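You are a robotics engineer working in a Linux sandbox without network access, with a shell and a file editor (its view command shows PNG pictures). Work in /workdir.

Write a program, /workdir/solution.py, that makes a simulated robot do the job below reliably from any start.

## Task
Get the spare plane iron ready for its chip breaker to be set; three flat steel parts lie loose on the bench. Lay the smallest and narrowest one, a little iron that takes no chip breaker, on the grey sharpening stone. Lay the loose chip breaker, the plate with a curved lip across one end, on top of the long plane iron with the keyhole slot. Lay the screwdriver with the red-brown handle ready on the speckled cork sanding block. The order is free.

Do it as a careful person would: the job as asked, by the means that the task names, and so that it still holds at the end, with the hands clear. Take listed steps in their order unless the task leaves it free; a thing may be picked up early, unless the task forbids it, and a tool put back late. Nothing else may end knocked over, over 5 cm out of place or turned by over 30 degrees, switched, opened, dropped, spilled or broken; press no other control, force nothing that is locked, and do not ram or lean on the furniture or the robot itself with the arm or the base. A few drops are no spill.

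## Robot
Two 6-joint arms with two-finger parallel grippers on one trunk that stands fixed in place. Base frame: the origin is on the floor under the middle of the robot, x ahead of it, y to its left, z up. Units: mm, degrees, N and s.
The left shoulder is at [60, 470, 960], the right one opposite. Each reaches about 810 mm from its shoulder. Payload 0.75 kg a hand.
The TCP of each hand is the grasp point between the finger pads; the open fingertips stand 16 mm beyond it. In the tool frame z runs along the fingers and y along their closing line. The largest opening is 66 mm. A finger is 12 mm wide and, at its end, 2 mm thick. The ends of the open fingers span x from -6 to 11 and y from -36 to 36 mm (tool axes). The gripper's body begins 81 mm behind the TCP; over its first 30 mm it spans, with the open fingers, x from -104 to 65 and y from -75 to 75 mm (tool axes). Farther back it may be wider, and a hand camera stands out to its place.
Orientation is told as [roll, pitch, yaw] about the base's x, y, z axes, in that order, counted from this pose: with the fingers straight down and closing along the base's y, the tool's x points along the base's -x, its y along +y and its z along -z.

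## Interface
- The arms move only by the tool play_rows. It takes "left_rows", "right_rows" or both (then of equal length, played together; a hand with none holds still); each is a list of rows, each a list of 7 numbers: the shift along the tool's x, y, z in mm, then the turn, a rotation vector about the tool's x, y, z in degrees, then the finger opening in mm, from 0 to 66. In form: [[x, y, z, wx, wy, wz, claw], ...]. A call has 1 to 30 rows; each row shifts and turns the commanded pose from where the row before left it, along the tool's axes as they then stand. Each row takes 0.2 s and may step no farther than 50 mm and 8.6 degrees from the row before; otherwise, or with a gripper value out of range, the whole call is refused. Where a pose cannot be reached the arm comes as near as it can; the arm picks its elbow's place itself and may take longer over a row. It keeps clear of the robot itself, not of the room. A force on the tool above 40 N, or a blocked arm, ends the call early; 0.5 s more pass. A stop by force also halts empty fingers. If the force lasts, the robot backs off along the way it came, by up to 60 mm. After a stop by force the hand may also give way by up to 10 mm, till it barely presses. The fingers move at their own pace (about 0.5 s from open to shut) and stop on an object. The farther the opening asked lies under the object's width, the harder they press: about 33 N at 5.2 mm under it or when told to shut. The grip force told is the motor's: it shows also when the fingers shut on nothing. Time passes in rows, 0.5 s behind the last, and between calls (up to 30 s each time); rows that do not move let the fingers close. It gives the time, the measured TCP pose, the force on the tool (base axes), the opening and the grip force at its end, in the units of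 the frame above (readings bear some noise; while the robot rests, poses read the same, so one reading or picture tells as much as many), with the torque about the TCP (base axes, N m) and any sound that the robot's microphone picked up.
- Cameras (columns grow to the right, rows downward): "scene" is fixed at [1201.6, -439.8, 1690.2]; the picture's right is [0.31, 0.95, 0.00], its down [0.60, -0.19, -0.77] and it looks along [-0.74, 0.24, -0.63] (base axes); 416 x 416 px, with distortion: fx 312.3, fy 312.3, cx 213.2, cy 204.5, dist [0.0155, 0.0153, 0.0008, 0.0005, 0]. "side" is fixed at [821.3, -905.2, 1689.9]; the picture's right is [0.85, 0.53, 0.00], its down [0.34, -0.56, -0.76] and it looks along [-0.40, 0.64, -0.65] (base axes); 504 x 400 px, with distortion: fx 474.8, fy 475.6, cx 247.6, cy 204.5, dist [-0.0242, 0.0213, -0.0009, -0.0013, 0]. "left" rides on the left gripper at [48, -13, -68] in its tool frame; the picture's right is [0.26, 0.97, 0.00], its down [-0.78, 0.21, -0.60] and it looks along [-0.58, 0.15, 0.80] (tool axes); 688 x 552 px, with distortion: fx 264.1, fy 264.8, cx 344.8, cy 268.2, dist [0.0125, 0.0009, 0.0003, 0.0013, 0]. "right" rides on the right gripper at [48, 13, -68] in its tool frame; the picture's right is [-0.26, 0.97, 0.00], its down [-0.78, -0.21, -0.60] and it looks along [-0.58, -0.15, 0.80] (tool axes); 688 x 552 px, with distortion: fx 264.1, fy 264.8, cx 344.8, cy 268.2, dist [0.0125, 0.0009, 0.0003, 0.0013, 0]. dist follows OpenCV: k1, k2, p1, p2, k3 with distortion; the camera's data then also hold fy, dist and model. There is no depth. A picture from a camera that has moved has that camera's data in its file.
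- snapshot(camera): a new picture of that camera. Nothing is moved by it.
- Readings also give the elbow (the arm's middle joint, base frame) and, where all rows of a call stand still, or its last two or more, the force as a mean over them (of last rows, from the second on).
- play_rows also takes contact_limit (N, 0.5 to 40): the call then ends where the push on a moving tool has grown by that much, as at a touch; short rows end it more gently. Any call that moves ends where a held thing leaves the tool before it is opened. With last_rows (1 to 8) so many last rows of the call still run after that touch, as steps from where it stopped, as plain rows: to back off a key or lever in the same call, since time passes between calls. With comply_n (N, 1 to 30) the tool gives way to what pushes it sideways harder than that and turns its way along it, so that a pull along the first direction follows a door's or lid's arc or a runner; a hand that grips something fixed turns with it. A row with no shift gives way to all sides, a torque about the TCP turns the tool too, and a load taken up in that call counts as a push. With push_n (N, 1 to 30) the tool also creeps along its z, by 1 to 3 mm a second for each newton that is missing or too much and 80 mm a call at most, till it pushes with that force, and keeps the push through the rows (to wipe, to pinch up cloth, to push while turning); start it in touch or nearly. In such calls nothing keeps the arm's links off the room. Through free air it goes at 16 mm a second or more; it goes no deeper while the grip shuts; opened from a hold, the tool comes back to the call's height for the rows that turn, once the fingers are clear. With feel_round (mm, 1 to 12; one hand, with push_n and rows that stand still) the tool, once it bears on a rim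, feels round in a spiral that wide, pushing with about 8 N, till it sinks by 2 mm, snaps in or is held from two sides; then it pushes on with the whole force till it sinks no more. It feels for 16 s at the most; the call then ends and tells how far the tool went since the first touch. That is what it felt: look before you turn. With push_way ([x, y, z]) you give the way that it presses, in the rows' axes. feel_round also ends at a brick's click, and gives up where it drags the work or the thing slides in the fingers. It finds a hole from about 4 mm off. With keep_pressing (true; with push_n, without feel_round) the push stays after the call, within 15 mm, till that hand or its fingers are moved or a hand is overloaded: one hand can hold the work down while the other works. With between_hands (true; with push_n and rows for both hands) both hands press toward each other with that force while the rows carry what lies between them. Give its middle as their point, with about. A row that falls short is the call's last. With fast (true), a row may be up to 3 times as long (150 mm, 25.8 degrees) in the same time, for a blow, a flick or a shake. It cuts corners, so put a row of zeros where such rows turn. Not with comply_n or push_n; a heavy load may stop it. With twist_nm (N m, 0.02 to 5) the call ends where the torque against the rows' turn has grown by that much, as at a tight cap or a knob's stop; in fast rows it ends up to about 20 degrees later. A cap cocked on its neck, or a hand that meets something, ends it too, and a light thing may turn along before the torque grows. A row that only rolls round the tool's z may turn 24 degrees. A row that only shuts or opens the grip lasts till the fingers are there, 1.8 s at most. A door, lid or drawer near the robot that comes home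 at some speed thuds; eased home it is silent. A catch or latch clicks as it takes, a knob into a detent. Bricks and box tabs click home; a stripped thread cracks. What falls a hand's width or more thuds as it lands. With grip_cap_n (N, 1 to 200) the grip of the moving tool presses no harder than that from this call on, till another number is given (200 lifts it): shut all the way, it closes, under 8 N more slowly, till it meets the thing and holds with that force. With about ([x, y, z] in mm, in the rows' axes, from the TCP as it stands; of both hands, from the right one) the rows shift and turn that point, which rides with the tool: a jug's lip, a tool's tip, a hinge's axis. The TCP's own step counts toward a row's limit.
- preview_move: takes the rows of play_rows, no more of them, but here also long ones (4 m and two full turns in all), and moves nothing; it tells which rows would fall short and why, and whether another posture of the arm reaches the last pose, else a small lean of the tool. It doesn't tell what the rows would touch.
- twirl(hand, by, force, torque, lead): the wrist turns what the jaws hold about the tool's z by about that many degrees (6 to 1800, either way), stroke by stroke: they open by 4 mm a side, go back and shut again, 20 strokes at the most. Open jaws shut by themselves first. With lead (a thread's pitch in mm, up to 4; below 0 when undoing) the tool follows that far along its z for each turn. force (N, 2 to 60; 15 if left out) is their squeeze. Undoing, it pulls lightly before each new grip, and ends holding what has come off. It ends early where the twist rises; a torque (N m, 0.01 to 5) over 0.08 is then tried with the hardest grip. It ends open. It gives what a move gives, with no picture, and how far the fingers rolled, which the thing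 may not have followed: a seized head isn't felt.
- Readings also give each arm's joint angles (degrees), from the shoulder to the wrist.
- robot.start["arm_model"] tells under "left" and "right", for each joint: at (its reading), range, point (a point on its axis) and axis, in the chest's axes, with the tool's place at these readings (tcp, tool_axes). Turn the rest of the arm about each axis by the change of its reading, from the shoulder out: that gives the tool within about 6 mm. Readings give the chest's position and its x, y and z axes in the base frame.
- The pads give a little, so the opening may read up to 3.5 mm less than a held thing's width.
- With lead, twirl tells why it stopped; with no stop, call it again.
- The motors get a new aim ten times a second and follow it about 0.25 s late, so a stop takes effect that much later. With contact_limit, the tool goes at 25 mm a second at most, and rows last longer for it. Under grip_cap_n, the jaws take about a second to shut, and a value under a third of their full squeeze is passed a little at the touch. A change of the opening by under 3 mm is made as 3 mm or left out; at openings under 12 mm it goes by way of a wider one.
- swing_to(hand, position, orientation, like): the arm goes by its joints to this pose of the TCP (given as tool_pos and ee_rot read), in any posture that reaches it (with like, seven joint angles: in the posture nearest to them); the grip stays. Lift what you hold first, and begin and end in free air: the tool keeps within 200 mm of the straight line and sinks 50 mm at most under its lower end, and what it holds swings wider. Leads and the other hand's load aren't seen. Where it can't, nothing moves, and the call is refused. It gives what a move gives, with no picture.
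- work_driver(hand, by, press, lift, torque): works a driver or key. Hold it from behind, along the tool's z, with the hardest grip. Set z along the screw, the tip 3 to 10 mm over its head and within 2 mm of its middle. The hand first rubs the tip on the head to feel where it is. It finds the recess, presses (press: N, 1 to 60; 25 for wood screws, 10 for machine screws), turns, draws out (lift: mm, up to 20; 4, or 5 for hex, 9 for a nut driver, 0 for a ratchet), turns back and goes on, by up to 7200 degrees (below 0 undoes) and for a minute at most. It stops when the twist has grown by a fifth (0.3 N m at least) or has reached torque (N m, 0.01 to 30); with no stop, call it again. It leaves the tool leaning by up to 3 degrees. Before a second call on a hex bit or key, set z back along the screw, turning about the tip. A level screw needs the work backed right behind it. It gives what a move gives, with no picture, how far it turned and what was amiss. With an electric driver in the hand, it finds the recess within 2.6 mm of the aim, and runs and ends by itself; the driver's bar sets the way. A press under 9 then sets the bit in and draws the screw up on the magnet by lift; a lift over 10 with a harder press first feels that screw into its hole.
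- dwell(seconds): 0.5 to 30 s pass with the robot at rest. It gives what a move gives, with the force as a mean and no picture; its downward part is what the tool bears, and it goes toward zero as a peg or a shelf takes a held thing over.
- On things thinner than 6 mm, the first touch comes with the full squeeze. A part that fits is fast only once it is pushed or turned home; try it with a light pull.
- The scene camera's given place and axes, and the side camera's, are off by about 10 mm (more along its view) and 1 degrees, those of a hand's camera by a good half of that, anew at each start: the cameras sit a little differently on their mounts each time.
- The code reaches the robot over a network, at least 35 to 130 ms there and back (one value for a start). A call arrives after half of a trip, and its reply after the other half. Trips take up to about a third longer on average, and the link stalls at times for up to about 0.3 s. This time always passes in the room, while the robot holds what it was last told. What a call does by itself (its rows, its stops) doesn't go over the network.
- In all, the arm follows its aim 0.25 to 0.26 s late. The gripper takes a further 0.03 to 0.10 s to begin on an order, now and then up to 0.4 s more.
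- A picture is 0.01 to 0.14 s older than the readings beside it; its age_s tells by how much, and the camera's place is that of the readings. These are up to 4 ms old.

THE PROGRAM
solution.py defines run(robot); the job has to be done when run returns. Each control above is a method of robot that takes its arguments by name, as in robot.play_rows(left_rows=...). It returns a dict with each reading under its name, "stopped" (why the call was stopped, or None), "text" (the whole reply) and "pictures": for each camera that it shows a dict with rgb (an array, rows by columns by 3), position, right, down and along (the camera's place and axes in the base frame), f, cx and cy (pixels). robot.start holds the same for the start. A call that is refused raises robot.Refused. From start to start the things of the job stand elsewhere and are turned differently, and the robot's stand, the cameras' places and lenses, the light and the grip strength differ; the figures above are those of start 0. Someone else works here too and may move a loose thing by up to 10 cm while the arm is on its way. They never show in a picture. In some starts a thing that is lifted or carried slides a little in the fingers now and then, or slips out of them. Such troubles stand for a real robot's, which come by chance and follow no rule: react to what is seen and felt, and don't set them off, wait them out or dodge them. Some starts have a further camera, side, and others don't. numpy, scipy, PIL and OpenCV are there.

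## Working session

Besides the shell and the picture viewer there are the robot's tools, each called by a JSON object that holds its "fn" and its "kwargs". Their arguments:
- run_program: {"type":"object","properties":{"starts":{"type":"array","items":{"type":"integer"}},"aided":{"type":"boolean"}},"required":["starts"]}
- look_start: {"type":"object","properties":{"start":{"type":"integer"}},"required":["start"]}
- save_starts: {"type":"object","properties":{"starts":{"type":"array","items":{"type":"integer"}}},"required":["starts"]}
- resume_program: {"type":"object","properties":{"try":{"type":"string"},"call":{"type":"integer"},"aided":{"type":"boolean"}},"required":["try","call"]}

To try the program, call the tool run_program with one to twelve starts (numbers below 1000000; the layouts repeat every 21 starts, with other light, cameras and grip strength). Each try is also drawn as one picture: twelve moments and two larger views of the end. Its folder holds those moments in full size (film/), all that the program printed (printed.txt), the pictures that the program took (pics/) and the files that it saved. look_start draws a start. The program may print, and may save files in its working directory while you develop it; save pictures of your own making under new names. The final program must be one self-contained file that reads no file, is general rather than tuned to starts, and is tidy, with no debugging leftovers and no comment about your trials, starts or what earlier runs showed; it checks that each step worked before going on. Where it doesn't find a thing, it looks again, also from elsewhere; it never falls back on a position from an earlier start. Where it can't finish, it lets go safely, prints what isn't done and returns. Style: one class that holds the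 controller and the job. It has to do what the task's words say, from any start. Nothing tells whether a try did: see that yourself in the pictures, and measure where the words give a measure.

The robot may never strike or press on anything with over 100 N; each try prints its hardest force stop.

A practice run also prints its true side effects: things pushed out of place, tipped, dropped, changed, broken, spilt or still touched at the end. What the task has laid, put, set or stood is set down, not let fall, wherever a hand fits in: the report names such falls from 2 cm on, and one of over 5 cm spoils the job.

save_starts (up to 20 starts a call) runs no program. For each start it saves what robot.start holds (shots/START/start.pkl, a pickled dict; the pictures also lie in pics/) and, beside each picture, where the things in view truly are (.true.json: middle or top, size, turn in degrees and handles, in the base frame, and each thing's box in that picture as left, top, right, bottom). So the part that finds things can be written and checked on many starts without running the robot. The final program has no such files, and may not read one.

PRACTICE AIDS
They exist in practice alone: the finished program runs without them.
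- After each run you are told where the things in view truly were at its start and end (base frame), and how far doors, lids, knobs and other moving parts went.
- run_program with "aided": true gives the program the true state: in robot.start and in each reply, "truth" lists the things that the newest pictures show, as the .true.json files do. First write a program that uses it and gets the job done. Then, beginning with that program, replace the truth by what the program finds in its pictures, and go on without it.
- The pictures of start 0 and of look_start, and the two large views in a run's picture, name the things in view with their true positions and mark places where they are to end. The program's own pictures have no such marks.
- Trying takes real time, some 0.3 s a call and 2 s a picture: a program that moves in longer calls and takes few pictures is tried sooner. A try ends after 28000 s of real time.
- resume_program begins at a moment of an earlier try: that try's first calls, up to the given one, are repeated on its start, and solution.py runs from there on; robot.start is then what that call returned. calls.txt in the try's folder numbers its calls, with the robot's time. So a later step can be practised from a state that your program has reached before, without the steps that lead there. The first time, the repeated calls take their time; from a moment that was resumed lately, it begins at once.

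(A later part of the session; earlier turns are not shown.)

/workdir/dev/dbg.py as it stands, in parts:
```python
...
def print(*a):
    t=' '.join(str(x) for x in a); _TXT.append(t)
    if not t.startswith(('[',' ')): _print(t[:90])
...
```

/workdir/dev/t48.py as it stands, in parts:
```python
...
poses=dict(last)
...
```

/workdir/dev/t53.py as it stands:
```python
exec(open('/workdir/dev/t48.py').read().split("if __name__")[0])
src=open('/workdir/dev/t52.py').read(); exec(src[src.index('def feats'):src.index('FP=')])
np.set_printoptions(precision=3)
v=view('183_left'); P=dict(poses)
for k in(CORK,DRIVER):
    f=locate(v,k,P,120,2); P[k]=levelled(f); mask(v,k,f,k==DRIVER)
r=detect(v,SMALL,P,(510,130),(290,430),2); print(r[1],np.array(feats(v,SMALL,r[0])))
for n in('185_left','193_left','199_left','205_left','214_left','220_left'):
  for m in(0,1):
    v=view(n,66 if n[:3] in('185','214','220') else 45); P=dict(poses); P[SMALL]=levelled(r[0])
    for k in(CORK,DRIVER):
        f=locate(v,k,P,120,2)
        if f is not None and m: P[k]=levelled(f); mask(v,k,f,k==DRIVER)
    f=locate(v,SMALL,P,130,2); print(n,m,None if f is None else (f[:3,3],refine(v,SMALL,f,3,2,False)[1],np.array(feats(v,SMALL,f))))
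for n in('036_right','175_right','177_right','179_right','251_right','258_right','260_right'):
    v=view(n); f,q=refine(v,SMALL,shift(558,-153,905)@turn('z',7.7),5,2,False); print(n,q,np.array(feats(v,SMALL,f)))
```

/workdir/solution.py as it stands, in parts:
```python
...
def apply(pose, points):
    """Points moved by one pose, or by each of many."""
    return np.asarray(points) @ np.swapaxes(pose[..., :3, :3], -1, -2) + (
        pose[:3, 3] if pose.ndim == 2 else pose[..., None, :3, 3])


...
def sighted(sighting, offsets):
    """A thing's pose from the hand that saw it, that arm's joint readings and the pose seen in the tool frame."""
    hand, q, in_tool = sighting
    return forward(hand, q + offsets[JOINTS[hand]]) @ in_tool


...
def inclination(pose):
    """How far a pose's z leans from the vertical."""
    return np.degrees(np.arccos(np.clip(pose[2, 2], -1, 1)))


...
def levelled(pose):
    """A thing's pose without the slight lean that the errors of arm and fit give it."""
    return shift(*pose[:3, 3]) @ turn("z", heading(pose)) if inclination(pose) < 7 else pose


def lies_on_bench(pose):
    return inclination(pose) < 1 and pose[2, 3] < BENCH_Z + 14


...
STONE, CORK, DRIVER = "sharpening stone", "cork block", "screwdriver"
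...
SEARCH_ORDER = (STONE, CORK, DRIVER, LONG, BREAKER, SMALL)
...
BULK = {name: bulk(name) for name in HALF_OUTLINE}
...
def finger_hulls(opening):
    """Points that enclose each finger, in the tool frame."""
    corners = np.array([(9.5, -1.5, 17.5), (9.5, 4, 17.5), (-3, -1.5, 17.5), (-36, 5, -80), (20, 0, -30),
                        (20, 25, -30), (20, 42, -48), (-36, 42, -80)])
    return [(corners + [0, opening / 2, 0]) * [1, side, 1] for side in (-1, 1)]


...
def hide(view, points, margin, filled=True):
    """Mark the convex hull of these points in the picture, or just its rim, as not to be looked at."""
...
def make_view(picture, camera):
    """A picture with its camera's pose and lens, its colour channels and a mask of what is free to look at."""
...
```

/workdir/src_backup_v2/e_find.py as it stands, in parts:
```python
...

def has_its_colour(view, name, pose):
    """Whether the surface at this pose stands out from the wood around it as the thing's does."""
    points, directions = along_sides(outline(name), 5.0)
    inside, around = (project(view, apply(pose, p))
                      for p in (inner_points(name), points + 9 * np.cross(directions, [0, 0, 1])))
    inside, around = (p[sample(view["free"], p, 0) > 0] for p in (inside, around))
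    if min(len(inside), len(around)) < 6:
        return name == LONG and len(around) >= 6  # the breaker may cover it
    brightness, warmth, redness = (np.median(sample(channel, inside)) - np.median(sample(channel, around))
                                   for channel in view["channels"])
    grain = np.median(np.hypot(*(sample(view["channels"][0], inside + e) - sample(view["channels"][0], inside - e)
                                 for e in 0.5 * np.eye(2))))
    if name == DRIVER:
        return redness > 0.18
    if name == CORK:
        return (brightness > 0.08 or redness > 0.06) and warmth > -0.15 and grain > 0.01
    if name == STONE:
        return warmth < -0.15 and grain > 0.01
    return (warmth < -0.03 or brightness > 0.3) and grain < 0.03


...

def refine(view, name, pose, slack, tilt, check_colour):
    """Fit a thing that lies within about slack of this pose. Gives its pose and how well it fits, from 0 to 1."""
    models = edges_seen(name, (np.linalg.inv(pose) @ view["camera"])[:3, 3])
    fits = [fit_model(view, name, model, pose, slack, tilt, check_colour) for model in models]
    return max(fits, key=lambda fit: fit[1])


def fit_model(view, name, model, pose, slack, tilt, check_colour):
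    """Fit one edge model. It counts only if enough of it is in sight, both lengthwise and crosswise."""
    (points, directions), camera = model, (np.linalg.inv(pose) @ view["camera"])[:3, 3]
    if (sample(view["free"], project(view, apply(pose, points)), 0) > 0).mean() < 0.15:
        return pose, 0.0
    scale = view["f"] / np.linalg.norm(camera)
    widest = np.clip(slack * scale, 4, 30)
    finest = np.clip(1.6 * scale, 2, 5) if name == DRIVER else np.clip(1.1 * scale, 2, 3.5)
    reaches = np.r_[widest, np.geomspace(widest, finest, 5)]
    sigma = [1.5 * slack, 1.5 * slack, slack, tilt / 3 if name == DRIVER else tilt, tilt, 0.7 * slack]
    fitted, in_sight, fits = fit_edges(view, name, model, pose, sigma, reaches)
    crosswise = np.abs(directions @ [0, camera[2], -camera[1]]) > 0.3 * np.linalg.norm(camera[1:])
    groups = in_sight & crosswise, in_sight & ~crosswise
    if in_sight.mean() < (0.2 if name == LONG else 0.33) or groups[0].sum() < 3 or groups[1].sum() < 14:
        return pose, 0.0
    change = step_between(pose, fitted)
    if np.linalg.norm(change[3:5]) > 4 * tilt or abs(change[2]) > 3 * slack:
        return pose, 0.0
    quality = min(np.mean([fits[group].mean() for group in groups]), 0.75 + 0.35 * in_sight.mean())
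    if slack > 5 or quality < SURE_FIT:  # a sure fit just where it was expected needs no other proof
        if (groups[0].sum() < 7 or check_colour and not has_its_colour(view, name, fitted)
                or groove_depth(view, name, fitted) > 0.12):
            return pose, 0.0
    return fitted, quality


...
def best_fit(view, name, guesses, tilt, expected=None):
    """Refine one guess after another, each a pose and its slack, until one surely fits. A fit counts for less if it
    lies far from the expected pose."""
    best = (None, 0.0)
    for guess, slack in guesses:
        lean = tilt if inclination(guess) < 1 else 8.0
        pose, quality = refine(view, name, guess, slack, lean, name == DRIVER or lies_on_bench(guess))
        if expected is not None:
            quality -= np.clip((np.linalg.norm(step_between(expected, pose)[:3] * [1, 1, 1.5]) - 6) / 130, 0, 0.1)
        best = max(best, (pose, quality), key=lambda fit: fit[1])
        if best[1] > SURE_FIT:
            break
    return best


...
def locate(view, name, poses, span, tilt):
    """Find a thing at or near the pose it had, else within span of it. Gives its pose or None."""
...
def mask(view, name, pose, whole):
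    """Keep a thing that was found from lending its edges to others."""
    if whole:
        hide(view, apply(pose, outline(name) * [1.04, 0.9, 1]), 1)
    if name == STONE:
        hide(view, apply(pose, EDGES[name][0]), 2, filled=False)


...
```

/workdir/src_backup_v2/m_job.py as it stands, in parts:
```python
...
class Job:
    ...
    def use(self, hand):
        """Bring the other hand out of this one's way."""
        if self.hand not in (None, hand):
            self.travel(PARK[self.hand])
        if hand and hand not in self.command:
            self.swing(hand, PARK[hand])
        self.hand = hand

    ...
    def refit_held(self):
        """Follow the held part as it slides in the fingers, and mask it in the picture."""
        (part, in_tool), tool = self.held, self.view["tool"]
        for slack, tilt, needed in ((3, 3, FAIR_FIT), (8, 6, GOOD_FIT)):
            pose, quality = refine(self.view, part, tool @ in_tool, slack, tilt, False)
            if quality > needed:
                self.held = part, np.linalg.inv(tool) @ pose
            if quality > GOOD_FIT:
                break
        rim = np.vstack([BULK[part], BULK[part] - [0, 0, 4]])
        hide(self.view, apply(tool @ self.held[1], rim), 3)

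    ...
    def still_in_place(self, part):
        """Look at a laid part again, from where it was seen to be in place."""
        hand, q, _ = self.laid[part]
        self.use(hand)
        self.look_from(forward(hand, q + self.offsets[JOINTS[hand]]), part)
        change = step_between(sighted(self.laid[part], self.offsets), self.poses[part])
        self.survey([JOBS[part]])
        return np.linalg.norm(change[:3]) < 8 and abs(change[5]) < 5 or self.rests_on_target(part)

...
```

```bash
cd /workdir && python3 - <<'E'
def sub(f,a,b):
    s=open(f).read(); assert s.count(a)==1,(f,a,s.count(a)); open(f,'w').write(s.replace(a,b))
f='src/e_find.py'
sub(f,'''def has_its_colour(view, name, pose):
    """Whether the surface at this pose stands out from the wood around it as the thing's does."""''','''def has_its_colour(view, name, pose, on_bench):
    """Whether the surface at this pose stands out from what is around it as the thing's does. Steel is smooth and
    cooler than the bench, but about as grey as the stone."""''')
sub(f,'''    return (warmth < -0.03 or brightness > 0.3) and grain < 0.03
''','''    return (warmth < -0.03 or brightness > 0.3 if on_bench else warmth < 0.1) and grain < 0.03
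''')
sub(f,'''check_colour and not has_its_colour(view, name, fitted)
''','''check_colour and not has_its_colour(view, name, fitted, lies_on_bench(pose))
''')
sub(f,'''def refine(view, name, pose, slack, tilt, check_colour):''','''def refine(view, name, pose, slack, tilt, check_colour=True):''')
sub(f,'''        lean = tilt if inclination(guess) < 1 else 8.0
        pose, quality = refine(view, name, guess, slack, lean, name == DRIVER or lies_on_bench(guess))
''','''        pose, quality = refine(view, name, guess, slack, tilt if inclination(guess) < 1 else 8.0)
''')
f='src/m_job.py'
sub(f,'''refine(self.view, part, tool @ in_tool, slack, tilt, False)''','''refine(self.view, part, tool @ in_tool, slack, tilt, check_colour=False)''')
sub(f,'''        hand, q, _ = self.laid[part]
        self.use(hand)
''','''        hand, q, _ = self.sightings[part] = self.laid[part]
        self.poses[part] = levelled(sighted(self.laid[part], self.offsets))
        self.use(hand)
''')
E
dev/build.sh final && cp solution.py cand_v3.py && cp final_v2.py solution.py && diff final_v2.py cand_v3.py; awk 'length>120' cand_v3.py
sed -i 's/^src=.*$//' dev/t53.py; python3 dev/t48.py cand_v3.py | grep -v '^    ' | cut -c1-150
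cat > dev/t54.py <<'E'
"""Regression: redo each logged find with two versions."""
import sys,pickle,importlib.util,glob,os
os.environ['OMP_NUM_THREADS']=os.environ['OPENBLAS_NUM_THREADS']='1'
sys.dont_write_bytecode=True
import numpy as np
from multiprocessing import Pool
np.set_printoptions(precision=0,suppress=True,linewidth=200)
def load(p):
    spec=importlib.util.spec_from_file_location('S',p); S=importlib.util.module_from_spec(spec); spec.loader.exec_module(S); S.cv2.setNumThreads(1); return S
A,B=load(sys.argv[1]),load(sys.argv[2])
def job(f):
    L=pickle.load(open(f,'rb')); L=L['views'] if isinstance(L,dict) else L; out=[]; n=0
    for i,r in enumerate(L):
        if 'rgb' not in r['view']: continue
        for name,p in r['found'].items():
            if name==A.DRIVER or name not in r['before'] or A.lies_on_bench(r['before'][name]) and A.lies_on_bench(A.levelled(p)): continue
            res=[]; n+=1
            for S in(A,B):
                v=dict(S.make_view(r['view'],r['view']['camera']),tool=r['view']['tool'])
                for hull in S.finger_hulls(r['w']): S.hide(v,S.apply(v['tool'],hull),3)
                if r['held']: S.hide(v,S.apply(v['tool']@r.get('held2',r['held'])[1],S.BULK[r['held'][0]]),3)
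                for k,x in r['found'].items():
                    if k!=S.LONG and (name==S.LONG or S.SEARCH_ORDER.index(k)<S.SEARCH_ORDER.index(name)): S.mask(v,k,x,k in S.JOBS)
                res.append(S.locate(v,name,{**r['before'],name:S.levelled(p)},0,r['tilt']))
            if (res[0] is None)!=(res[1] is None) or res[0] is not None and np.linalg.norm(res[0][:3,3]-res[1][:3,3])>3:
                out.append((f.split('/')[3],i,r['tag'][:22],name,'dist %.0f'%np.linalg.norm(p[:3,3]-r['view']['camera'][:3,3]),[None if x is None else x[:3,3] for x in res]))
    return n,out
if __name__=='__main__':
    fs=[f for f in sorted(glob.glob('/workdir/runs/*/log.pkl')) if int(f.split('/')[3][:3])>=15]; N=0
    with Pool(2) as pool:
        for n,out in pool.imap(job,fs):
            N+=n
            for o in out: print(*o,flush=True)
    print('finds',N)
E
time timeout 500 python3 dev/t54.py final_v2.py cand_v3.py
```

```text
1500 solution.py
739,740c739,741
< def has_its_colour(view, name, pose):
<     """Whether the surface at this pose stands out from the wood around it as the thing's does."""
---
> def has_its_colour(view, name, pose, on_bench):
>     """Whether the surface at this pose stands out from what is around it as the thing's does. Steel is smooth and
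>     cooler than the bench, but about as grey as the stone."""
757c758
<     return (warmth < -0.03 or brightness > 0.3) and grain < 0.03
---
>     return (warmth < -0.03 or brightness > 0.3 if on_bench else warmth < 0.1) and grain < 0.03
772c773
< def refine(view, name, pose, slack, tilt, check_colour):
---
> def refine(view, name, pose, slack, tilt, check_colour=True):
799c800
<         if (groups[0].sum() < 7 or check_colour and not has_its_colour(view, name, fitted)
---
>         if (groups[0].sum() < 7 or check_colour and not has_its_colour(view, name, fitted, lies_on_bench(pose))
853,854c854
<         lean = tilt if inclination(guess) < 1 else 8.0
<         pose, quality = refine(view, name, guess, slack, lean, name == DRIVER or lies_on_bench(guess))
---
>         pose, quality = refine(view, name, guess, slack, tilt if inclination(guess) < 1 else 8.0)
1153c1153
<             pose, quality = refine(self.view, part, tool @ in_tool, slack, tilt, False)
---
>             pose, quality = refine(self.view, part, tool @ in_tool, slack, tilt, check_colour=False)
1454c1454,1455
<         hand, q, _ = self.laid[part]
---
>         hand, q, _ = self.sightings[part] = self.laid[part]
>         self.poses[part] = levelled(sighted(self.laid[part], self.offsets))
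cork block [552.  166.1 878.1] 166.92004255973288
screwdriver [565.7 166.  909.5] 165.81105831087208
chip breaker [515.  -92.4 881.5] 6.697936508618901
little iron [ 559.4 -157.2  906.2] 7.90717225321043
sharpening stone [ 564.4 -164.2  879.2] 8.653387981184657
long iron [521.9 -93.3 880.5] 4.569552523532865
036_right 5 [ 557.9 -153.1  903.9] 7.599770889333857 0.77
036_right 10 [ 557.9 -153.1  903.8] 7.589360329448585 0.77
036_right 18 [ 557.9 -153.1  903.8] 7.588066021135553 0.77
036_right detect (array([ 557.9, -153.1,  903.8]), np.float64(7.596438192610992)) 0.77
175_right 5 [ 558.3 -152.6  904.3] 7.758818247050004 0.78
175_right 10 [ 558.4 -152.6  904.2] 7.746826072710303 0.78
175_right 18 [ 558.4 -152.6  904.2] 7.743272032988923 0.78
175_right detect (array([ 558.3, -152.6,  904.3]), np.float64(7.7570285795627845)) 0.78
177_right 5 [ 557.6 -153.3  906. ] 7.698304808945946 0.56
177_right 10 [ 557.8 -153.2  905.7] 7.62288830065139 0.56
177_right 18 [ 561.2 -153.4  912.2] 8.679675475046798 0.45
177_right detect (array([ 557.3, -153.3,  906.4]), np.float64(7.77318710037149)) 0.57
179_right 5 [ 557.6 -153.9  906.6] 7.9231754282468865 0.53
179_right 10 [ 556.8 -154.1  907.6] 8.201092898323141 0.56
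179_right 18 [ 556.1 -154.2  908.7] 8.276562854008922 0.56
179_right detect (array([ 561.1, -153.4,  911. ]), np.float64(8.743216826755146)) 0.44
183_left 1 detect (array([ 377.1, -193.1,  879.8]), np.float64(98.48272837909678), np.float64(0.08983937950274244)) 0.44
183_left 0 detect (array([ 377.1, -193.1,  879.8]), np.float64(98.48272837909678), np.float64(0.08983937950274244)) 0.44
212_left 1 detect (array([508.6, -33.6, 878.3]), np.float64(23.21872859177403), np.float64(0.597813725696482)) 0.38
212_left 0 detect (array([508.6, -33.6, 878.3]), np.float64(23.21872859177403), np.float64(0.597813725696482)) 0.38
218_left 1 detect (array([491.8, -41.4, 876.4]), np.float64(25.07454402215514), np.float64(1.1194565659848645)) 0.42
218_left 0 detect (array([491.8, -41.4, 876.4]), np.float64(25.07454402215514), np.float64(1.1194565659848645)) 0.42
228_left 1 detect None 0.00
228_left 0 detect None 0.00
234_left 1 detect (array([ 678.9, -185.1,  881.6]), np.float64(99.53769143442888), np.float64(0.305665700967375)) 0.52
234_left 0 detect (array([ 678.9, -185.1,  881.6]), np.float64(99.53769143442888), np.float64(0.305665700967375)) 0.52
244_left 1 detect (array([ 679.9, -187.5,  881.4]), np.float64(-80.67289653780774), np.float64(0.2681612164796723)) 0.55
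244_left 0 detect (array([ 679.9, -187.5,  881.4]), np.float64(-80.67289653780774), np.float64(0.2681612164796723)) 0.55
022_start101 12 survey  little iron dist 558 [array([ 457., -231.,  898.]), array([ 457., -219.,  902.])]
022_start101 15 survey  little iron dist 544 [array([ 455., -221.,  904.]), None]
finds 776
real	1m14.398s
user	2m20.537s
sys	0m3.847s
```

```bash
cd /workdir && cp cand_v3.py final_v3.py && cp final_v3.py solution.py && md5sum solution.py
```

```text
d6f73a279326a3f55e476d73b1be48b2  solution.py
```

{"fn": "run_program", "kwargs": {"starts": [2021,2022,2023,2024,2025,2026,2027,2028,2029,2030,2031,2032]}}

```text
start 2021: the program ran to its end; ended at 140 s after 97 calls; force stops 0; side effects: none; picture: runs/037_start2021/film.png
truly, at the start (base frame, mm): block plane iron middle [434.0, -74.0, 881.0], turned -13.0 degrees; diamond sharpening stone middle [518.0, -266.0, 893.0], turned -83.0 degrees; spare chip breaker middle [440.0, 73.0, 888.0], turned 0.0 degrees; spare iron middle [504.0, -132.0, 881.0], turned -63.0 degrees; chip breaker screwdriver middle [405.0, 277.0, 890.0], turned 51.0 degrees; sanding block middle [626.0, 109.0, 895.0], turned 0.0 degrees; spare chip breaker screw middle [440.0, 92.0, 883.0], turned to 179.9 degrees (shut 0.0, open 180.0); beeswax block middle [560.0, 350.0, 891.0], turned 70.0 degrees
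truly, at the end (base frame, mm): block plane iron middle [520.0, -266.0, 907.0], turned -83.0 degrees; diamond sharpening stone middle [518.0, -266.0, 893.0], turned -83.0 degrees; spare chip breaker middle [498.0, -141.0, 891.0], turned -67.0 degrees; spare iron middle [504.0, -132.0, 881.0], turned -63.0 degrees; chip breaker screwdriver middle [637.0, 103.0, 920.0], turned 68.0 degrees; sanding block middle [626.0, 109.0, 895.0], turned 0.0 degrees; smoothing plane lateral lever middle [515.0, -515.0, 985.0], turned to 0.0 degrees (shut -24.0, open 24.0); smoothing plane cam lever middle [512.0, -538.0, 988.0], turned to -0.0 degrees (shut 0.0, open 95.0); smoothing plane iron middle [508.0, -559.0, 950.0], turned -8.0 degrees; smoothing plane depth wheel middle [510.0, -546.0, 914.0], turned to 60.0 degrees (shut -120.0, open 240.0); smoothing plane middle [507.0, -566.0, 942.0], turned -8.0 degrees; smoothing plane lever cap middle [505.0, -585.0, 939.0], turned -8.0 degrees; smoothing plane chip breaker middle [505.0, -583.0, 932.0], turned -8.0 degrees; jack plane cam lever middle [613.0, -515.0, 988.0], turned to -0.0 degrees (shut 0.0, open 95.0); beeswax block middle [560.0, 350.0, 891.0], turned 70.0 degrees; jack plane iron middle [609.0, -535.0, 950.0], turned -9.0 degrees
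truly, parts that move: spare chip breaker screw turns from 0 (shut) to 180 (open) degrees: 179.9 at the start, 176.9 to 179.9 on the way, 176.9 at the end; jack plane lateral lever turns from -24 (shut) to 24 (open) degrees: 0 at the start, 0 to 0 on the way, 0 at the end; jack plane cam lever turns from 0 (shut) to 95 (open) degrees: -0 at the start, -0 to -0 on the way, -0 at the end; jack plane depth wheel turns from -120 (shut) to 240 (open) degrees: 60 at the start, 60 to 60 on the way, 60 at the end; smoothing plane lateral lever turns from -24 (shut) to 24 (open) degrees: 0 at the start, 0 to 0 on the way, 0 at the end; smoothing plane cam lever turns from 0 (shut) to 95 (open) degrees: -0 at the start, -0 to -0 on the way, -0 at the end; smoothing plane depth wheel turns from -120 (shut) to 240 (open) degrees: 60 at the start, 60 to 60 on the way, 60 at the end; short jack plane depth wheel turns from -120 (shut) to 240 (open) degrees: 60 at the start, 60 to 60 on the way, 60 at the end
transfer failed: stopped in row 10 (right hand): the held thing left the tool
transfer failed: stopped in row 10 (left hand): the held thing left the tool
done

start 2022: the program ran to its end; ended at 183 s after 122 calls; force stops 0; side effects: none; picture: runs/037_start2022/film.png
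truly, at the start (base frame, mm): block plane iron middle [481.0, -13.0, 881.0], turned -105.0 degrees; diamond sharpening stone middle [522.0, -223.0, 893.0], turned 84.0 degrees; spare chip breaker middle [440.0, 123.0, 888.0], turned 0.0 degrees; spare iron middle [504.0, -82.0, 881.0], turned -63.0 degrees; chip breaker screwdriver middle [392.0, 306.0, 890.0], turned 108.0 degrees; sanding block middle [553.0, 158.0, 895.0], turned -61.0 degrees; spare chip breaker screw middle [440.0, 142.0, 883.0], turned to 179.9 degrees (shut 0.0, open 180.0); beeswax block middle [560.0, 400.0, 891.0], turned 70.0 degrees
truly, at the end (base frame, mm): block plane iron middle [518.0, -219.0, 907.0], turned -96.0 degrees; diamond sharpening stone middle [522.0, -223.0, 893.0], turned 83.0 degrees; spare chip breaker middle [493.0, -85.0, 891.0], turned -63.0 degrees; spare iron middle [504.0, -82.0, 881.0], turned -63.0 degrees; chip breaker screwdriver middle [558.0, 149.0, 920.0], turned 30.0 degrees; sanding block middle [554.0, 157.0, 895.0], turned -61.0 degrees; smoothing plane lateral lever middle [515.0, -465.0, 985.0], turned to 0.0 degrees (shut -24.0, open 24.0); smoothing plane cam lever middle [512.0, -488.0, 988.0], turned to -0.0 degrees (shut 0.0, open 95.0); smoothing plane iron middle [508.0, -509.0, 950.0], turned -8.0 degrees; smoothing plane lever cap middle [505.0, -535.0, 939.0], turned -8.0 degrees; smoothing plane middle [507.0, -516.0, 942.0], turned -8.0 degrees; smoothing plane depth wheel middle [510.0, -496.0, 914.0], turned to 60.0 degrees (shut -120.0, open 240.0); smoothing plane chip breaker middle [505.0, -533.0, 932.0], turned -8.0 degrees; jack plane cam lever middle [613.0, -465.0, 988.0], turned to -0.0 degrees (shut 0.0, open 95.0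); beeswax block middle [560.0, 400.0, 891.0], turned 70.0 degrees; jack plane iron middle [609.0, -485.0, 950.0], turned -9.0 degrees
truly, parts that move: spare chip breaker screw turns from 0 (shut) to 180 (open) degrees: 179.9 at the start, 179.9 to 180 on the way, 180 at the end; smoothing plane lateral lever turns from -24 (shut) to 24 (open) degrees: 0 at the start, 0 to 0 on the way, 0 at the end; smoothing plane depth wheel turns from -120 (shut) to 240 (open) degrees: 60 at the start, 60 to 60 on the way, 60 at the end; jack plane cam lever turns from 0 (shut) to 95 (open) degrees: -0 at the start, -0 to -0 on the way, -0 at the end; smoothing plane cam lever turns from 0 (shut) to 95 (open) degrees: -0 at the start, -0 to -0 on the way, -0 at the end; jack plane lateral lever turns from -24 (shut) to 24 (open) degrees: 0 at the start, 0 to 0 on the way, 0 at the end; jack plane depth wheel turns from -120 (shut) to 240 (open) degrees: 60 at the start, 60 to 60 on the way, 60 at the end; short jack plane depth wheel turns from -120 (shut) to 240 (open) degrees: 60 at the start, 60 to 60 on the way, 60 at the end
done

start 2023: the program ran to its end; ended at 120 s after 80 calls; force stops 0; side effects: none; picture: runs/037_start2023/film.png
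truly, at the start (base frame, mm): block plane iron middle [545.0, -34.0, 881.0], turned -48.0 degrees; diamond sharpening stone middle [540.0, -270.0, 893.0], turned 90.0 degrees; spare chip breaker middle [440.0, 73.0, 888.0], turned 0.0 degrees; spare iron middle [504.0, -132.0, 881.0], turned -63.0 degrees; chip breaker screwdriver middle [457.0, 343.0, 890.0], turned 150.0 degrees; sanding block middle [558.0, 107.0, 895.0], turned -55.0 degrees; smoothing plane lever cap middle [505.0, -585.0, 939.0], turned -8.0 degrees; smoothing plane chip breaker middle [505.0, -583.0, 932.0], turned -8.0 degrees; smoothing plane iron middle [508.0, -559.0, 950.0], turned -8.0 degrees; smoothing plane cam lever middle [512.0, -538.0, 988.0], turned to -0.0 degrees (shut 0.0, open 95.0); spare chip breaker screw middle [440.0, 92.0, 883.0], turned to 179.9 degrees (shut 0.0, open 180.0); poplar batten middle [549.0, -686.0, 884.0], turned -7.0 degrees; smoothing plane middle [507.0, -566.0, 942.0], turned -8.0 degrees; smoothing plane lateral lever middle [515.0, -515.0, 985.0], turned to 0.0 degrees (shut -24.0, open 24.0); smoothing plane depth wheel middle [510.0, -546.0, 914.0], turned to 60.0 degrees (shut -120.0, open 240.0); jack plane lever cap middle [605.0, -561.0, 939.0], turned -9.0 degrees
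truly, at the end (base frame, mm): block plane iron middle [539.0, -270.0, 907.0], turned -90.0 degrees; diamond sharpening stone middle [540.0, -270.0, 893.0], turned 90.0 degrees; spare chip breaker middle [497.0, -134.0, 891.0], turned -63.0 degrees; spare iron middle [504.0, -132.0, 881.0], turned -63.0 degrees; chip breaker screwdriver middle [564.0, 92.0, 920.0], turned 45.0 degrees; sanding block middle [558.0, 107.0, 895.0], turned -54.0 degrees; smoothing plane lateral lever middle [515.0, -515.0, 985.0], turned to 0.0 degrees (shut -24.0, open 24.0); smoothing plane cam lever middle [512.0, -538.0, 988.0], turned to -0.0 degrees (shut 0.0, open 95.0); smoothing plane iron middle [508.0, -559.0, 950.0], turned -8.0 degrees; smoothing plane depth wheel middle [510.0, -546.0, 914.0], turned to 60.0 degrees (shut -120.0, open 240.0); smoothing plane middle [507.0, -566.0, 942.0], turned -8.0 degrees; smoothing plane lever cap middle [505.0, -585.0, 939.0], turned -8.0 degrees; smoothing plane chip breaker middle [505.0, -583.0, 932.0], turned -8.0 degrees; jack plane lateral lever middle [616.0, -492.0, 986.0], turned to 0.0 degrees (shut -24.0, open 24.0); jack plane cam lever middle [613.0, -515.0, 988.0], turned to -0.0 degrees (shut 0.0, open 95.0); beeswax block middle [560.0, 350.0, 891.0], turned 70.0 degrees
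truly, parts that move: smoothing plane cam lever turns from 0 (shut) to 95 (open) degrees: -0 at the start, -0 to -0 on the way, -0 at the end; spare chip breaker screw turns from 0 (shut) to 180 (open) degrees: 179.9 at the start, 179.9 to 180 on the way, 180 at the end; smoothing plane lateral lever turns from -24 (shut) to 24 (open) degrees: 0 at the start, 0 to 0 on the way, 0 at the end; smoothing plane depth wheel turns from -120 (shut) to 240 (open) degrees: 60 at the start, 60 to 60 on the way, 60 at the end; jack plane lateral lever turns from -24 (shut) to 24 (open) degrees: 0 at the start, 0 to 0 on the way, 0 at the end; jack plane cam lever turns from 0 (shut) to 95 (open) degrees: -0 at the start, -0 to -0 on the way, -0 at the end; short jack plane depth wheel turns from -120 (shut) to 240 (open) degrees: 60 at the start, 60 to 60 on the way, 60 at the end; short jack plane cam lever turns from 0 (shut) to 95 (open) degrees: -0 at the start, -0 to -0 on the way, -0 at the end
done

start 2024: the program ran to its end; ended at 191 s after 126 calls; force stops 0; side effects: none; picture: runs/037_start2024/film.png
truly, at the start (base frame, mm): block plane iron middle [401.0, -7.0, 881.0], turned 112.0 degrees; diamond sharpening stone middle [507.0, -146.0, 893.0], turned 89.0 degrees; spare chip breaker middle [390.0, 173.0, 888.0], turned 0.0 degrees; spare iron middle [454.0, -32.0, 883.0], turned -63.0 degrees; chip breaker screwdriver middle [352.0, 358.0, 890.0], turned 0.0 degrees; sanding block middle [542.0, 239.0, 895.0], turned 46.0 degrees; spare chip breaker screw middle [390.0, 192.0, 883.0], turned to 179.9 degrees (shut 0.0, open 180.0); beeswax block middle [510.0, 450.0, 891.0], turned 70.0 degrees; smoothing plane lateral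 lever middle [465.0, -415.0, 985.0], turned to 0.0 degrees (shut -24.0, open 24.0); smoothing plane cam lever middle [462.0, -438.0, 988.0], turned to -0.0 degrees (shut 0.0, open 95.0); short jack plane cam lever middle [756.0, 304.0, 985.0], turned to -0.0 degrees (shut 0.0, open 95.0); short jack plane iron middle [755.0, 285.0, 946.0], turned -2.0 degrees; smoothing plane iron middle [458.0, -459.0, 950.0], turned -8.0 degrees; short jack plane lever cap middle [754.0, 259.0, 935.0], turned -2.0 degrees; smoothing plane middle [457.0, -466.0, 942.0], turned -8.0 degrees; short jack plane chip breaker middle [754.0, 261.0, 927.0], turned -2.0 degrees
truly, at the end (base frame, mm): block plane iron middle [506.0, -138.0, 907.0], turned 89.0 degrees; diamond sharpening stone middle [507.0, -146.0, 893.0], turned 89.0 degrees; spare chip breaker middle [446.0, -36.0, 890.0], turned -62.0 degrees; spare iron middle [455.0, -32.0, 881.0], turned -63.0 degrees; chip breaker screwdriver middle [554.0, 246.0, 920.0], turned 135.0 degrees; sanding block middle [542.0, 239.0, 895.0], turned 46.0 degrees; smoothing plane cam lever middle [462.0, -438.0, 988.0], turned to -0.0 degrees (shut 0.0, open 95.0); smoothing plane lateral lever middle [465.0, -415.0, 985.0], turned to 0.0 degrees (shut -24.0, open 24.0); smoothing plane iron middle [458.0, -459.0, 950.0], turned -8.0 degrees; smoothing plane lever cap middle [455.0, -485.0, 939.0], turned -8.0 degrees; smoothing plane chip breaker middle [455.0, -483.0, 932.0], turned -8.0 degrees; smoothing plane middle [457.0, -466.0, 942.0], turned -8.0 degrees; smoothing plane depth wheel middle [460.0, -446.0, 914.0], turned to 60.0 degrees (shut -120.0, open 240.0); jack plane cam lever middle [563.0, -415.0, 988.0], turned to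 -0.0 degrees (shut 0.0, open 95.0); jack plane lateral lever middle [566.0, -392.0, 986.0], turned to 0.0 degrees (shut -24.0, open 24.0); jack plane iron middle [559.0, -435.0, 950.0], turned -9.0 degrees
truly, parts that move: spare chip breaker screw turns from 0 (shut) to 180 (open) degrees: 179.9 at the start, 179.2 to 179.9 on the way, 179.2 at the end; smoothing plane lateral lever turns from -24 (shut) to 24 (open) degrees: 0 at the start, 0 to 0 on the way, 0 at the end; smoothing plane cam lever turns from 0 (shut) to 95 (open) degrees: -0 at the start, -0 to -0 on the way, -0 at the end; short jack plane cam lever turns from 0 (shut) to 95 (open) degrees: -0 at the start, -0 to -0 on the way, -0 at the end; jack plane cam lever turns from 0 (shut) to 95 (open) degrees: -0 at the start, -0 to -0 on the way, -0 at the end; smoothing plane depth wheel turns from -120 (shut) to 240 (open) degrees: 60 at the start, 60 to 60 on the way, 60 at the end; jack plane depth wheel turns from -120 (shut) to 240 (open) degrees: 60 at the start, 60 to 60 on the way, 60 at the end; jack plane lateral lever turns from -24 (shut) to 24 (open) degrees: 0 at the start, 0 to 0 on the way, 0 at the end
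transfer failed: stopped in row 30 (left hand): the held thing left the tool
done

start 2025: the program ran to its end; ended at 191 s after 122 calls; force stops 0; side effects: none; picture: runs/037_start2025/film.png
truly, at the start (base frame, mm): block plane iron middle [511.0, 39.0, 881.0], turned -117.0 degrees; diamond sharpening stone middle [609.0, -159.0, 893.0], turned -87.0 degrees; spare chip breaker middle [490.0, 173.0, 888.0], turned 0.0 degrees; spare iron middle [554.0, -32.0, 881.0], turned -63.0 degrees; chip breaker screwdriver middle [487.0, 450.0, 890.0], turned 165.0 degrees; sanding block middle [650.0, 238.0, 895.0], turned 17.0 degrees; smoothing plane lever cap middle [555.0, -485.0, 939.0], turned -8.0 degrees; smoothing plane chip breaker middle [555.0, -483.0, 932.0], turned -8.0 degrees; poplar batten middle [599.0, -586.0, 884.0], turned -7.0 degrees; smoothing plane iron middle [558.0, -459.0, 950.0], turned -8.0 degrees; smoothing plane cam lever middle [562.0, -438.0, 988.0], turned to -0.0 degrees (shut 0.0, open 95.0); beeswax block middle [610.0, 450.0, 891.0], turned 70.0 degrees; smoothing plane middle [557.0, -466.0, 942.0], turned -8.0 degrees; smoothing plane depth wheel middle [560.0, -446.0, 914.0], turned to 60.0 degrees (shut -120.0, open 240.0); smoothing plane lateral lever middle [565.0, -415.0, 985.0], turned to 0.0 degrees (shut -24.0, open 24.0); jack plane lever cap middle [655.0, -461.0, 939.0], turned -9.0 degrees
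truly, at the end (base frame, mm): block plane iron middle [607.0, -156.0, 907.0], turned 93.0 degrees; diamond sharpening stone middle [609.0, -159.0, 893.0], turned -87.0 degrees; spare chip breaker middle [547.0, -36.0, 891.0], turned -63.0 degrees; spare iron middle [554.0, -32.0, 881.0], turned -63.0 degrees; chip breaker screwdriver middle [656.0, 247.0, 920.0], turned 97.0 degrees; sanding block middle [650.0, 238.0, 895.0], turned 17.0 degrees; smoothing plane cam lever middle [562.0, -438.0, 988.0], turned to -0.0 degrees (shut 0.0, open 95.0); smoothing plane lateral lever middle [565.0, -415.0, 985.0], turned to 0.0 degrees (shut -24.0, open 24.0); smoothing plane iron middle [558.0, -459.0, 950.0], turned -8.0 degrees; smoothing plane lever cap middle [555.0, -485.0, 939.0], turned -8.0 degrees; smoothing plane chip breaker middle [555.0, -483.0, 932.0], turned -8.0 degrees; smoothing plane middle [557.0, -466.0, 942.0], turned -8.0 degrees; smoothing plane depth wheel middle [560.0, -446.0, 914.0], turned to 60.0 degrees (shut -120.0, open 240.0); jack plane cam lever middle [663.0, -415.0, 988.0], turned to -0.0 degrees (shut 0.0, open 95.0); beeswax block middle [610.0, 450.0, 891.0], turned 70.0 degrees; jack plane iron middle [659.0, -435.0, 950.0], turned -9.0 degrees
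truly, parts that move: smoothing plane cam lever turns from 0 (shut) to 95 (open) degrees: -0 at the start, -0 to -0 on the way, -0 at the end; smoothing plane depth wheel turns from -120 (shut) to 240 (open) degrees: 60 at the start, 60 to 60 on the way, 60 at the end; smoothing plane lateral lever turns from -24 (shut) to 24 (open) degrees: 0 at the start, 0 to 0 on the way, 0 at the end; jack plane cam lever turns from 0 (shut) to 95 (open) degrees: -0 at the start, -0 to -0 on the way, -0 at the end; spare chip breaker screw turns from 0 (shut) to 180 (open) degrees: 179.9 at the start, 179.9 to 180 on the way, 179.9 at the end; jack plane lateral lever turns from -24 (shut) to 24 (open) degrees: 0 at the start, 0 to 0 on the way, 0 at the end; jack plane depth wheel turns from -120 (shut) to 240 (open) degrees: 60 at the start, 60 to 60 on the way, 60 at the end; short jack plane cam lever turns from 0 (shut) to 95 (open) degrees: -0 at the start, -0 to -0 on the way, -0 at the end
done

start 2026: the program ran to its end; ended at 213 s after 142 calls; force stops 0; side effects: none; picture: runs/037_start2026/film.png
truly, at the start (base frame, mm): block plane iron middle [499.0, -67.0, 881.0], turned -89.0 degrees; diamond sharpening stone middle [509.0, -256.0, 893.0], turned 85.0 degrees; spare chip breaker middle [440.0, 73.0, 888.0], turned 0.0 degrees; spare iron middle [504.0, -132.0, 881.0], turned -63.0 degrees; chip breaker screwdriver middle [361.0, 248.0, 890.0], turned 12.0 degrees; sanding block middle [554.0, 27.0, 895.0], turned -21.0 degrees; spare chip breaker screw middle [440.0, 92.0, 883.0], turned to 179.9 degrees (shut 0.0, open 180.0); smoothing plane lateral lever middle [515.0, -515.0, 985.0], turned to 0.0 degrees (shut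 -24.0, open 24.0); beeswax block middle [560.0, 350.0, 891.0], turned 70.0 degrees; smoothing plane cam lever middle [512.0, -538.0, 988.0], turned to -0.0 degrees (shut 0.0, open 95.0)
truly, at the end (base frame, mm): block plane iron middle [509.0, -251.0, 907.0], turned -96.0 degrees; diamond sharpening stone middle [509.0, -256.0, 893.0], turned 84.0 degrees; spare chip breaker middle [497.0, -134.0, 891.0], turned -64.0 degrees; spare iron middle [504.0, -132.0, 881.0], turned -63.0 degrees; chip breaker screwdriver middle [561.0, 27.0, 920.0], turned 58.0 degrees; sanding block middle [554.0, 27.0, 895.0], turned -21.0 degrees; smoothing plane lateral lever middle [515.0, -515.0, 985.0], turned to 0.0 degrees (shut -24.0, open 24.0); smoothing plane cam lever middle [512.0, -538.0, 988.0], turned to -0.0 degrees (shut 0.0, open 95.0); smoothing plane iron middle [508.0, -559.0, 950.0], turned -8.0 degrees; smoothing plane depth wheel middle [510.0, -546.0, 914.0], turned to 60.0 degrees (shut -120.0, open 240.0); smoothing plane middle [507.0, -566.0, 942.0], turned -8.0 degrees; smoothing plane lever cap middle [505.0, -585.0, 939.0], turned -8.0 degrees; smoothing plane chip breaker middle [505.0, -583.0, 932.0], turned -8.0 degrees; jack plane cam lever middle [613.0, -515.0, 988.0], turned to -0.0 degrees (shut 0.0, open 95.0); beeswax block middle [560.0, 350.0, 891.0], turned 70.0 degrees; jack plane iron middle [609.0, -535.0, 950.0], turned -9.0 degrees
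truly, parts that move: spare chip breaker screw turns from 0 (shut) to 180 (open) degrees: 179.9 at the start, 179.9 to 180 on the way, 179.9 at the end; smoothing plane lateral lever turns from -24 (shut) to 24 (open) degrees: 0 at the start, 0 to 0 on the way, 0 at the end; smoothing plane cam lever turns from 0 (shut) to 95 (open) degrees: -0 at the start, -0 to -0 on the way, -0 at the end; jack plane lateral lever turns from -24 (shut) to 24 (open) degrees: 0 at the start, 0 to 0 on the way, 0 at the end; jack plane cam lever turns from 0 (shut) to 95 (open) degrees: -0 at the start, -0 to -0 on the way, -0 at the end; smoothing plane depth wheel turns from -120 (shut) to 240 (open) degrees: 60 at the start, 60 to 60 on the way, 60 at the end; short jack plane cam lever turns from 0 (shut) to 95 (open) degrees: -0 at the start, -0 to -0 on the way, -0 at the end; short jack plane depth wheel turns from -120 (shut) to 240 (open) degrees: 60 at the start, 60 to 60 on the way, 60 at the end
transfer failed: it has moved
transfer failed: it isn't where it was
transfer failed: it isn't where it was
done

start 2027: the program ran to its end; ended at 252 s after 177 calls; force stops 0; side effects: none; picture: runs/037_start2027/film.png
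truly, at the start (base frame, mm): block plane iron middle [498.0, 40.0, 881.0], turned -135.0 degrees; diamond sharpening stone middle [590.0, -170.0, 893.0], turned 90.0 degrees; spare chip breaker middle [490.0, 173.0, 888.0], turned 0.0 degrees; spare iron middle [554.0, -32.0, 881.0], turned -63.0 degrees; chip breaker screwdriver middle [508.0, 289.0, 890.0], turned 85.0 degrees; sanding block middle [650.0, 177.0, 895.0], turned -121.0 degrees; spare chip breaker screw middle [490.0, 192.0, 883.0], turned to 179.9 degrees (shut 0.0, open 180.0); smoothing plane lateral lever middle [565.0, -415.0, 985.0], turned to 0.0 degrees (shut -24.0, open 24.0); beeswax block middle [610.0, 450.0, 891.0], turned 70.0 degrees
truly, at the end (base frame, mm): block plane iron middle [586.0, -162.0, 907.0], turned 89.0 degrees; diamond sharpening stone middle [590.0, -170.0, 893.0], turned 90.0 degrees; spare chip breaker middle [547.0, -39.0, 891.0], turned -63.0 degrees; spare iron middle [555.0, -33.0, 881.0], turned -62.0 degrees; chip breaker screwdriver middle [667.0, 170.0, 920.0], turned 99.0 degrees; sanding block middle [650.0, 177.0, 895.0], turned -121.0 degrees; smoothing plane cam lever middle [562.0, -438.0, 988.0], turned to -0.0 degrees (shut 0.0, open 95.0); smoothing plane iron middle [558.0, -459.0, 950.0], turned -8.0 degrees; smoothing plane lever cap middle [555.0, -485.0, 939.0], turned -8.0 degrees; smoothing plane chip breaker middle [555.0, -483.0, 932.0], turned -8.0 degrees; smoothing plane middle [557.0, -466.0, 942.0], turned -8.0 degrees; smoothing plane depth wheel middle [560.0, -446.0, 914.0], turned to 60.0 degrees (shut -120.0, open 240.0); jack plane cam lever middle [663.0, -415.0, 988.0], turned to -0.0 degrees (shut 0.0, open 95.0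); beeswax block middle [610.0, 450.0, 891.0], turned 70.0 degrees; jack plane iron middle [659.0, -435.0, 950.0], turned -9.0 degrees; jack plane lever cap middle [655.0, -461.0, 939.0], turned -9.0 degrees
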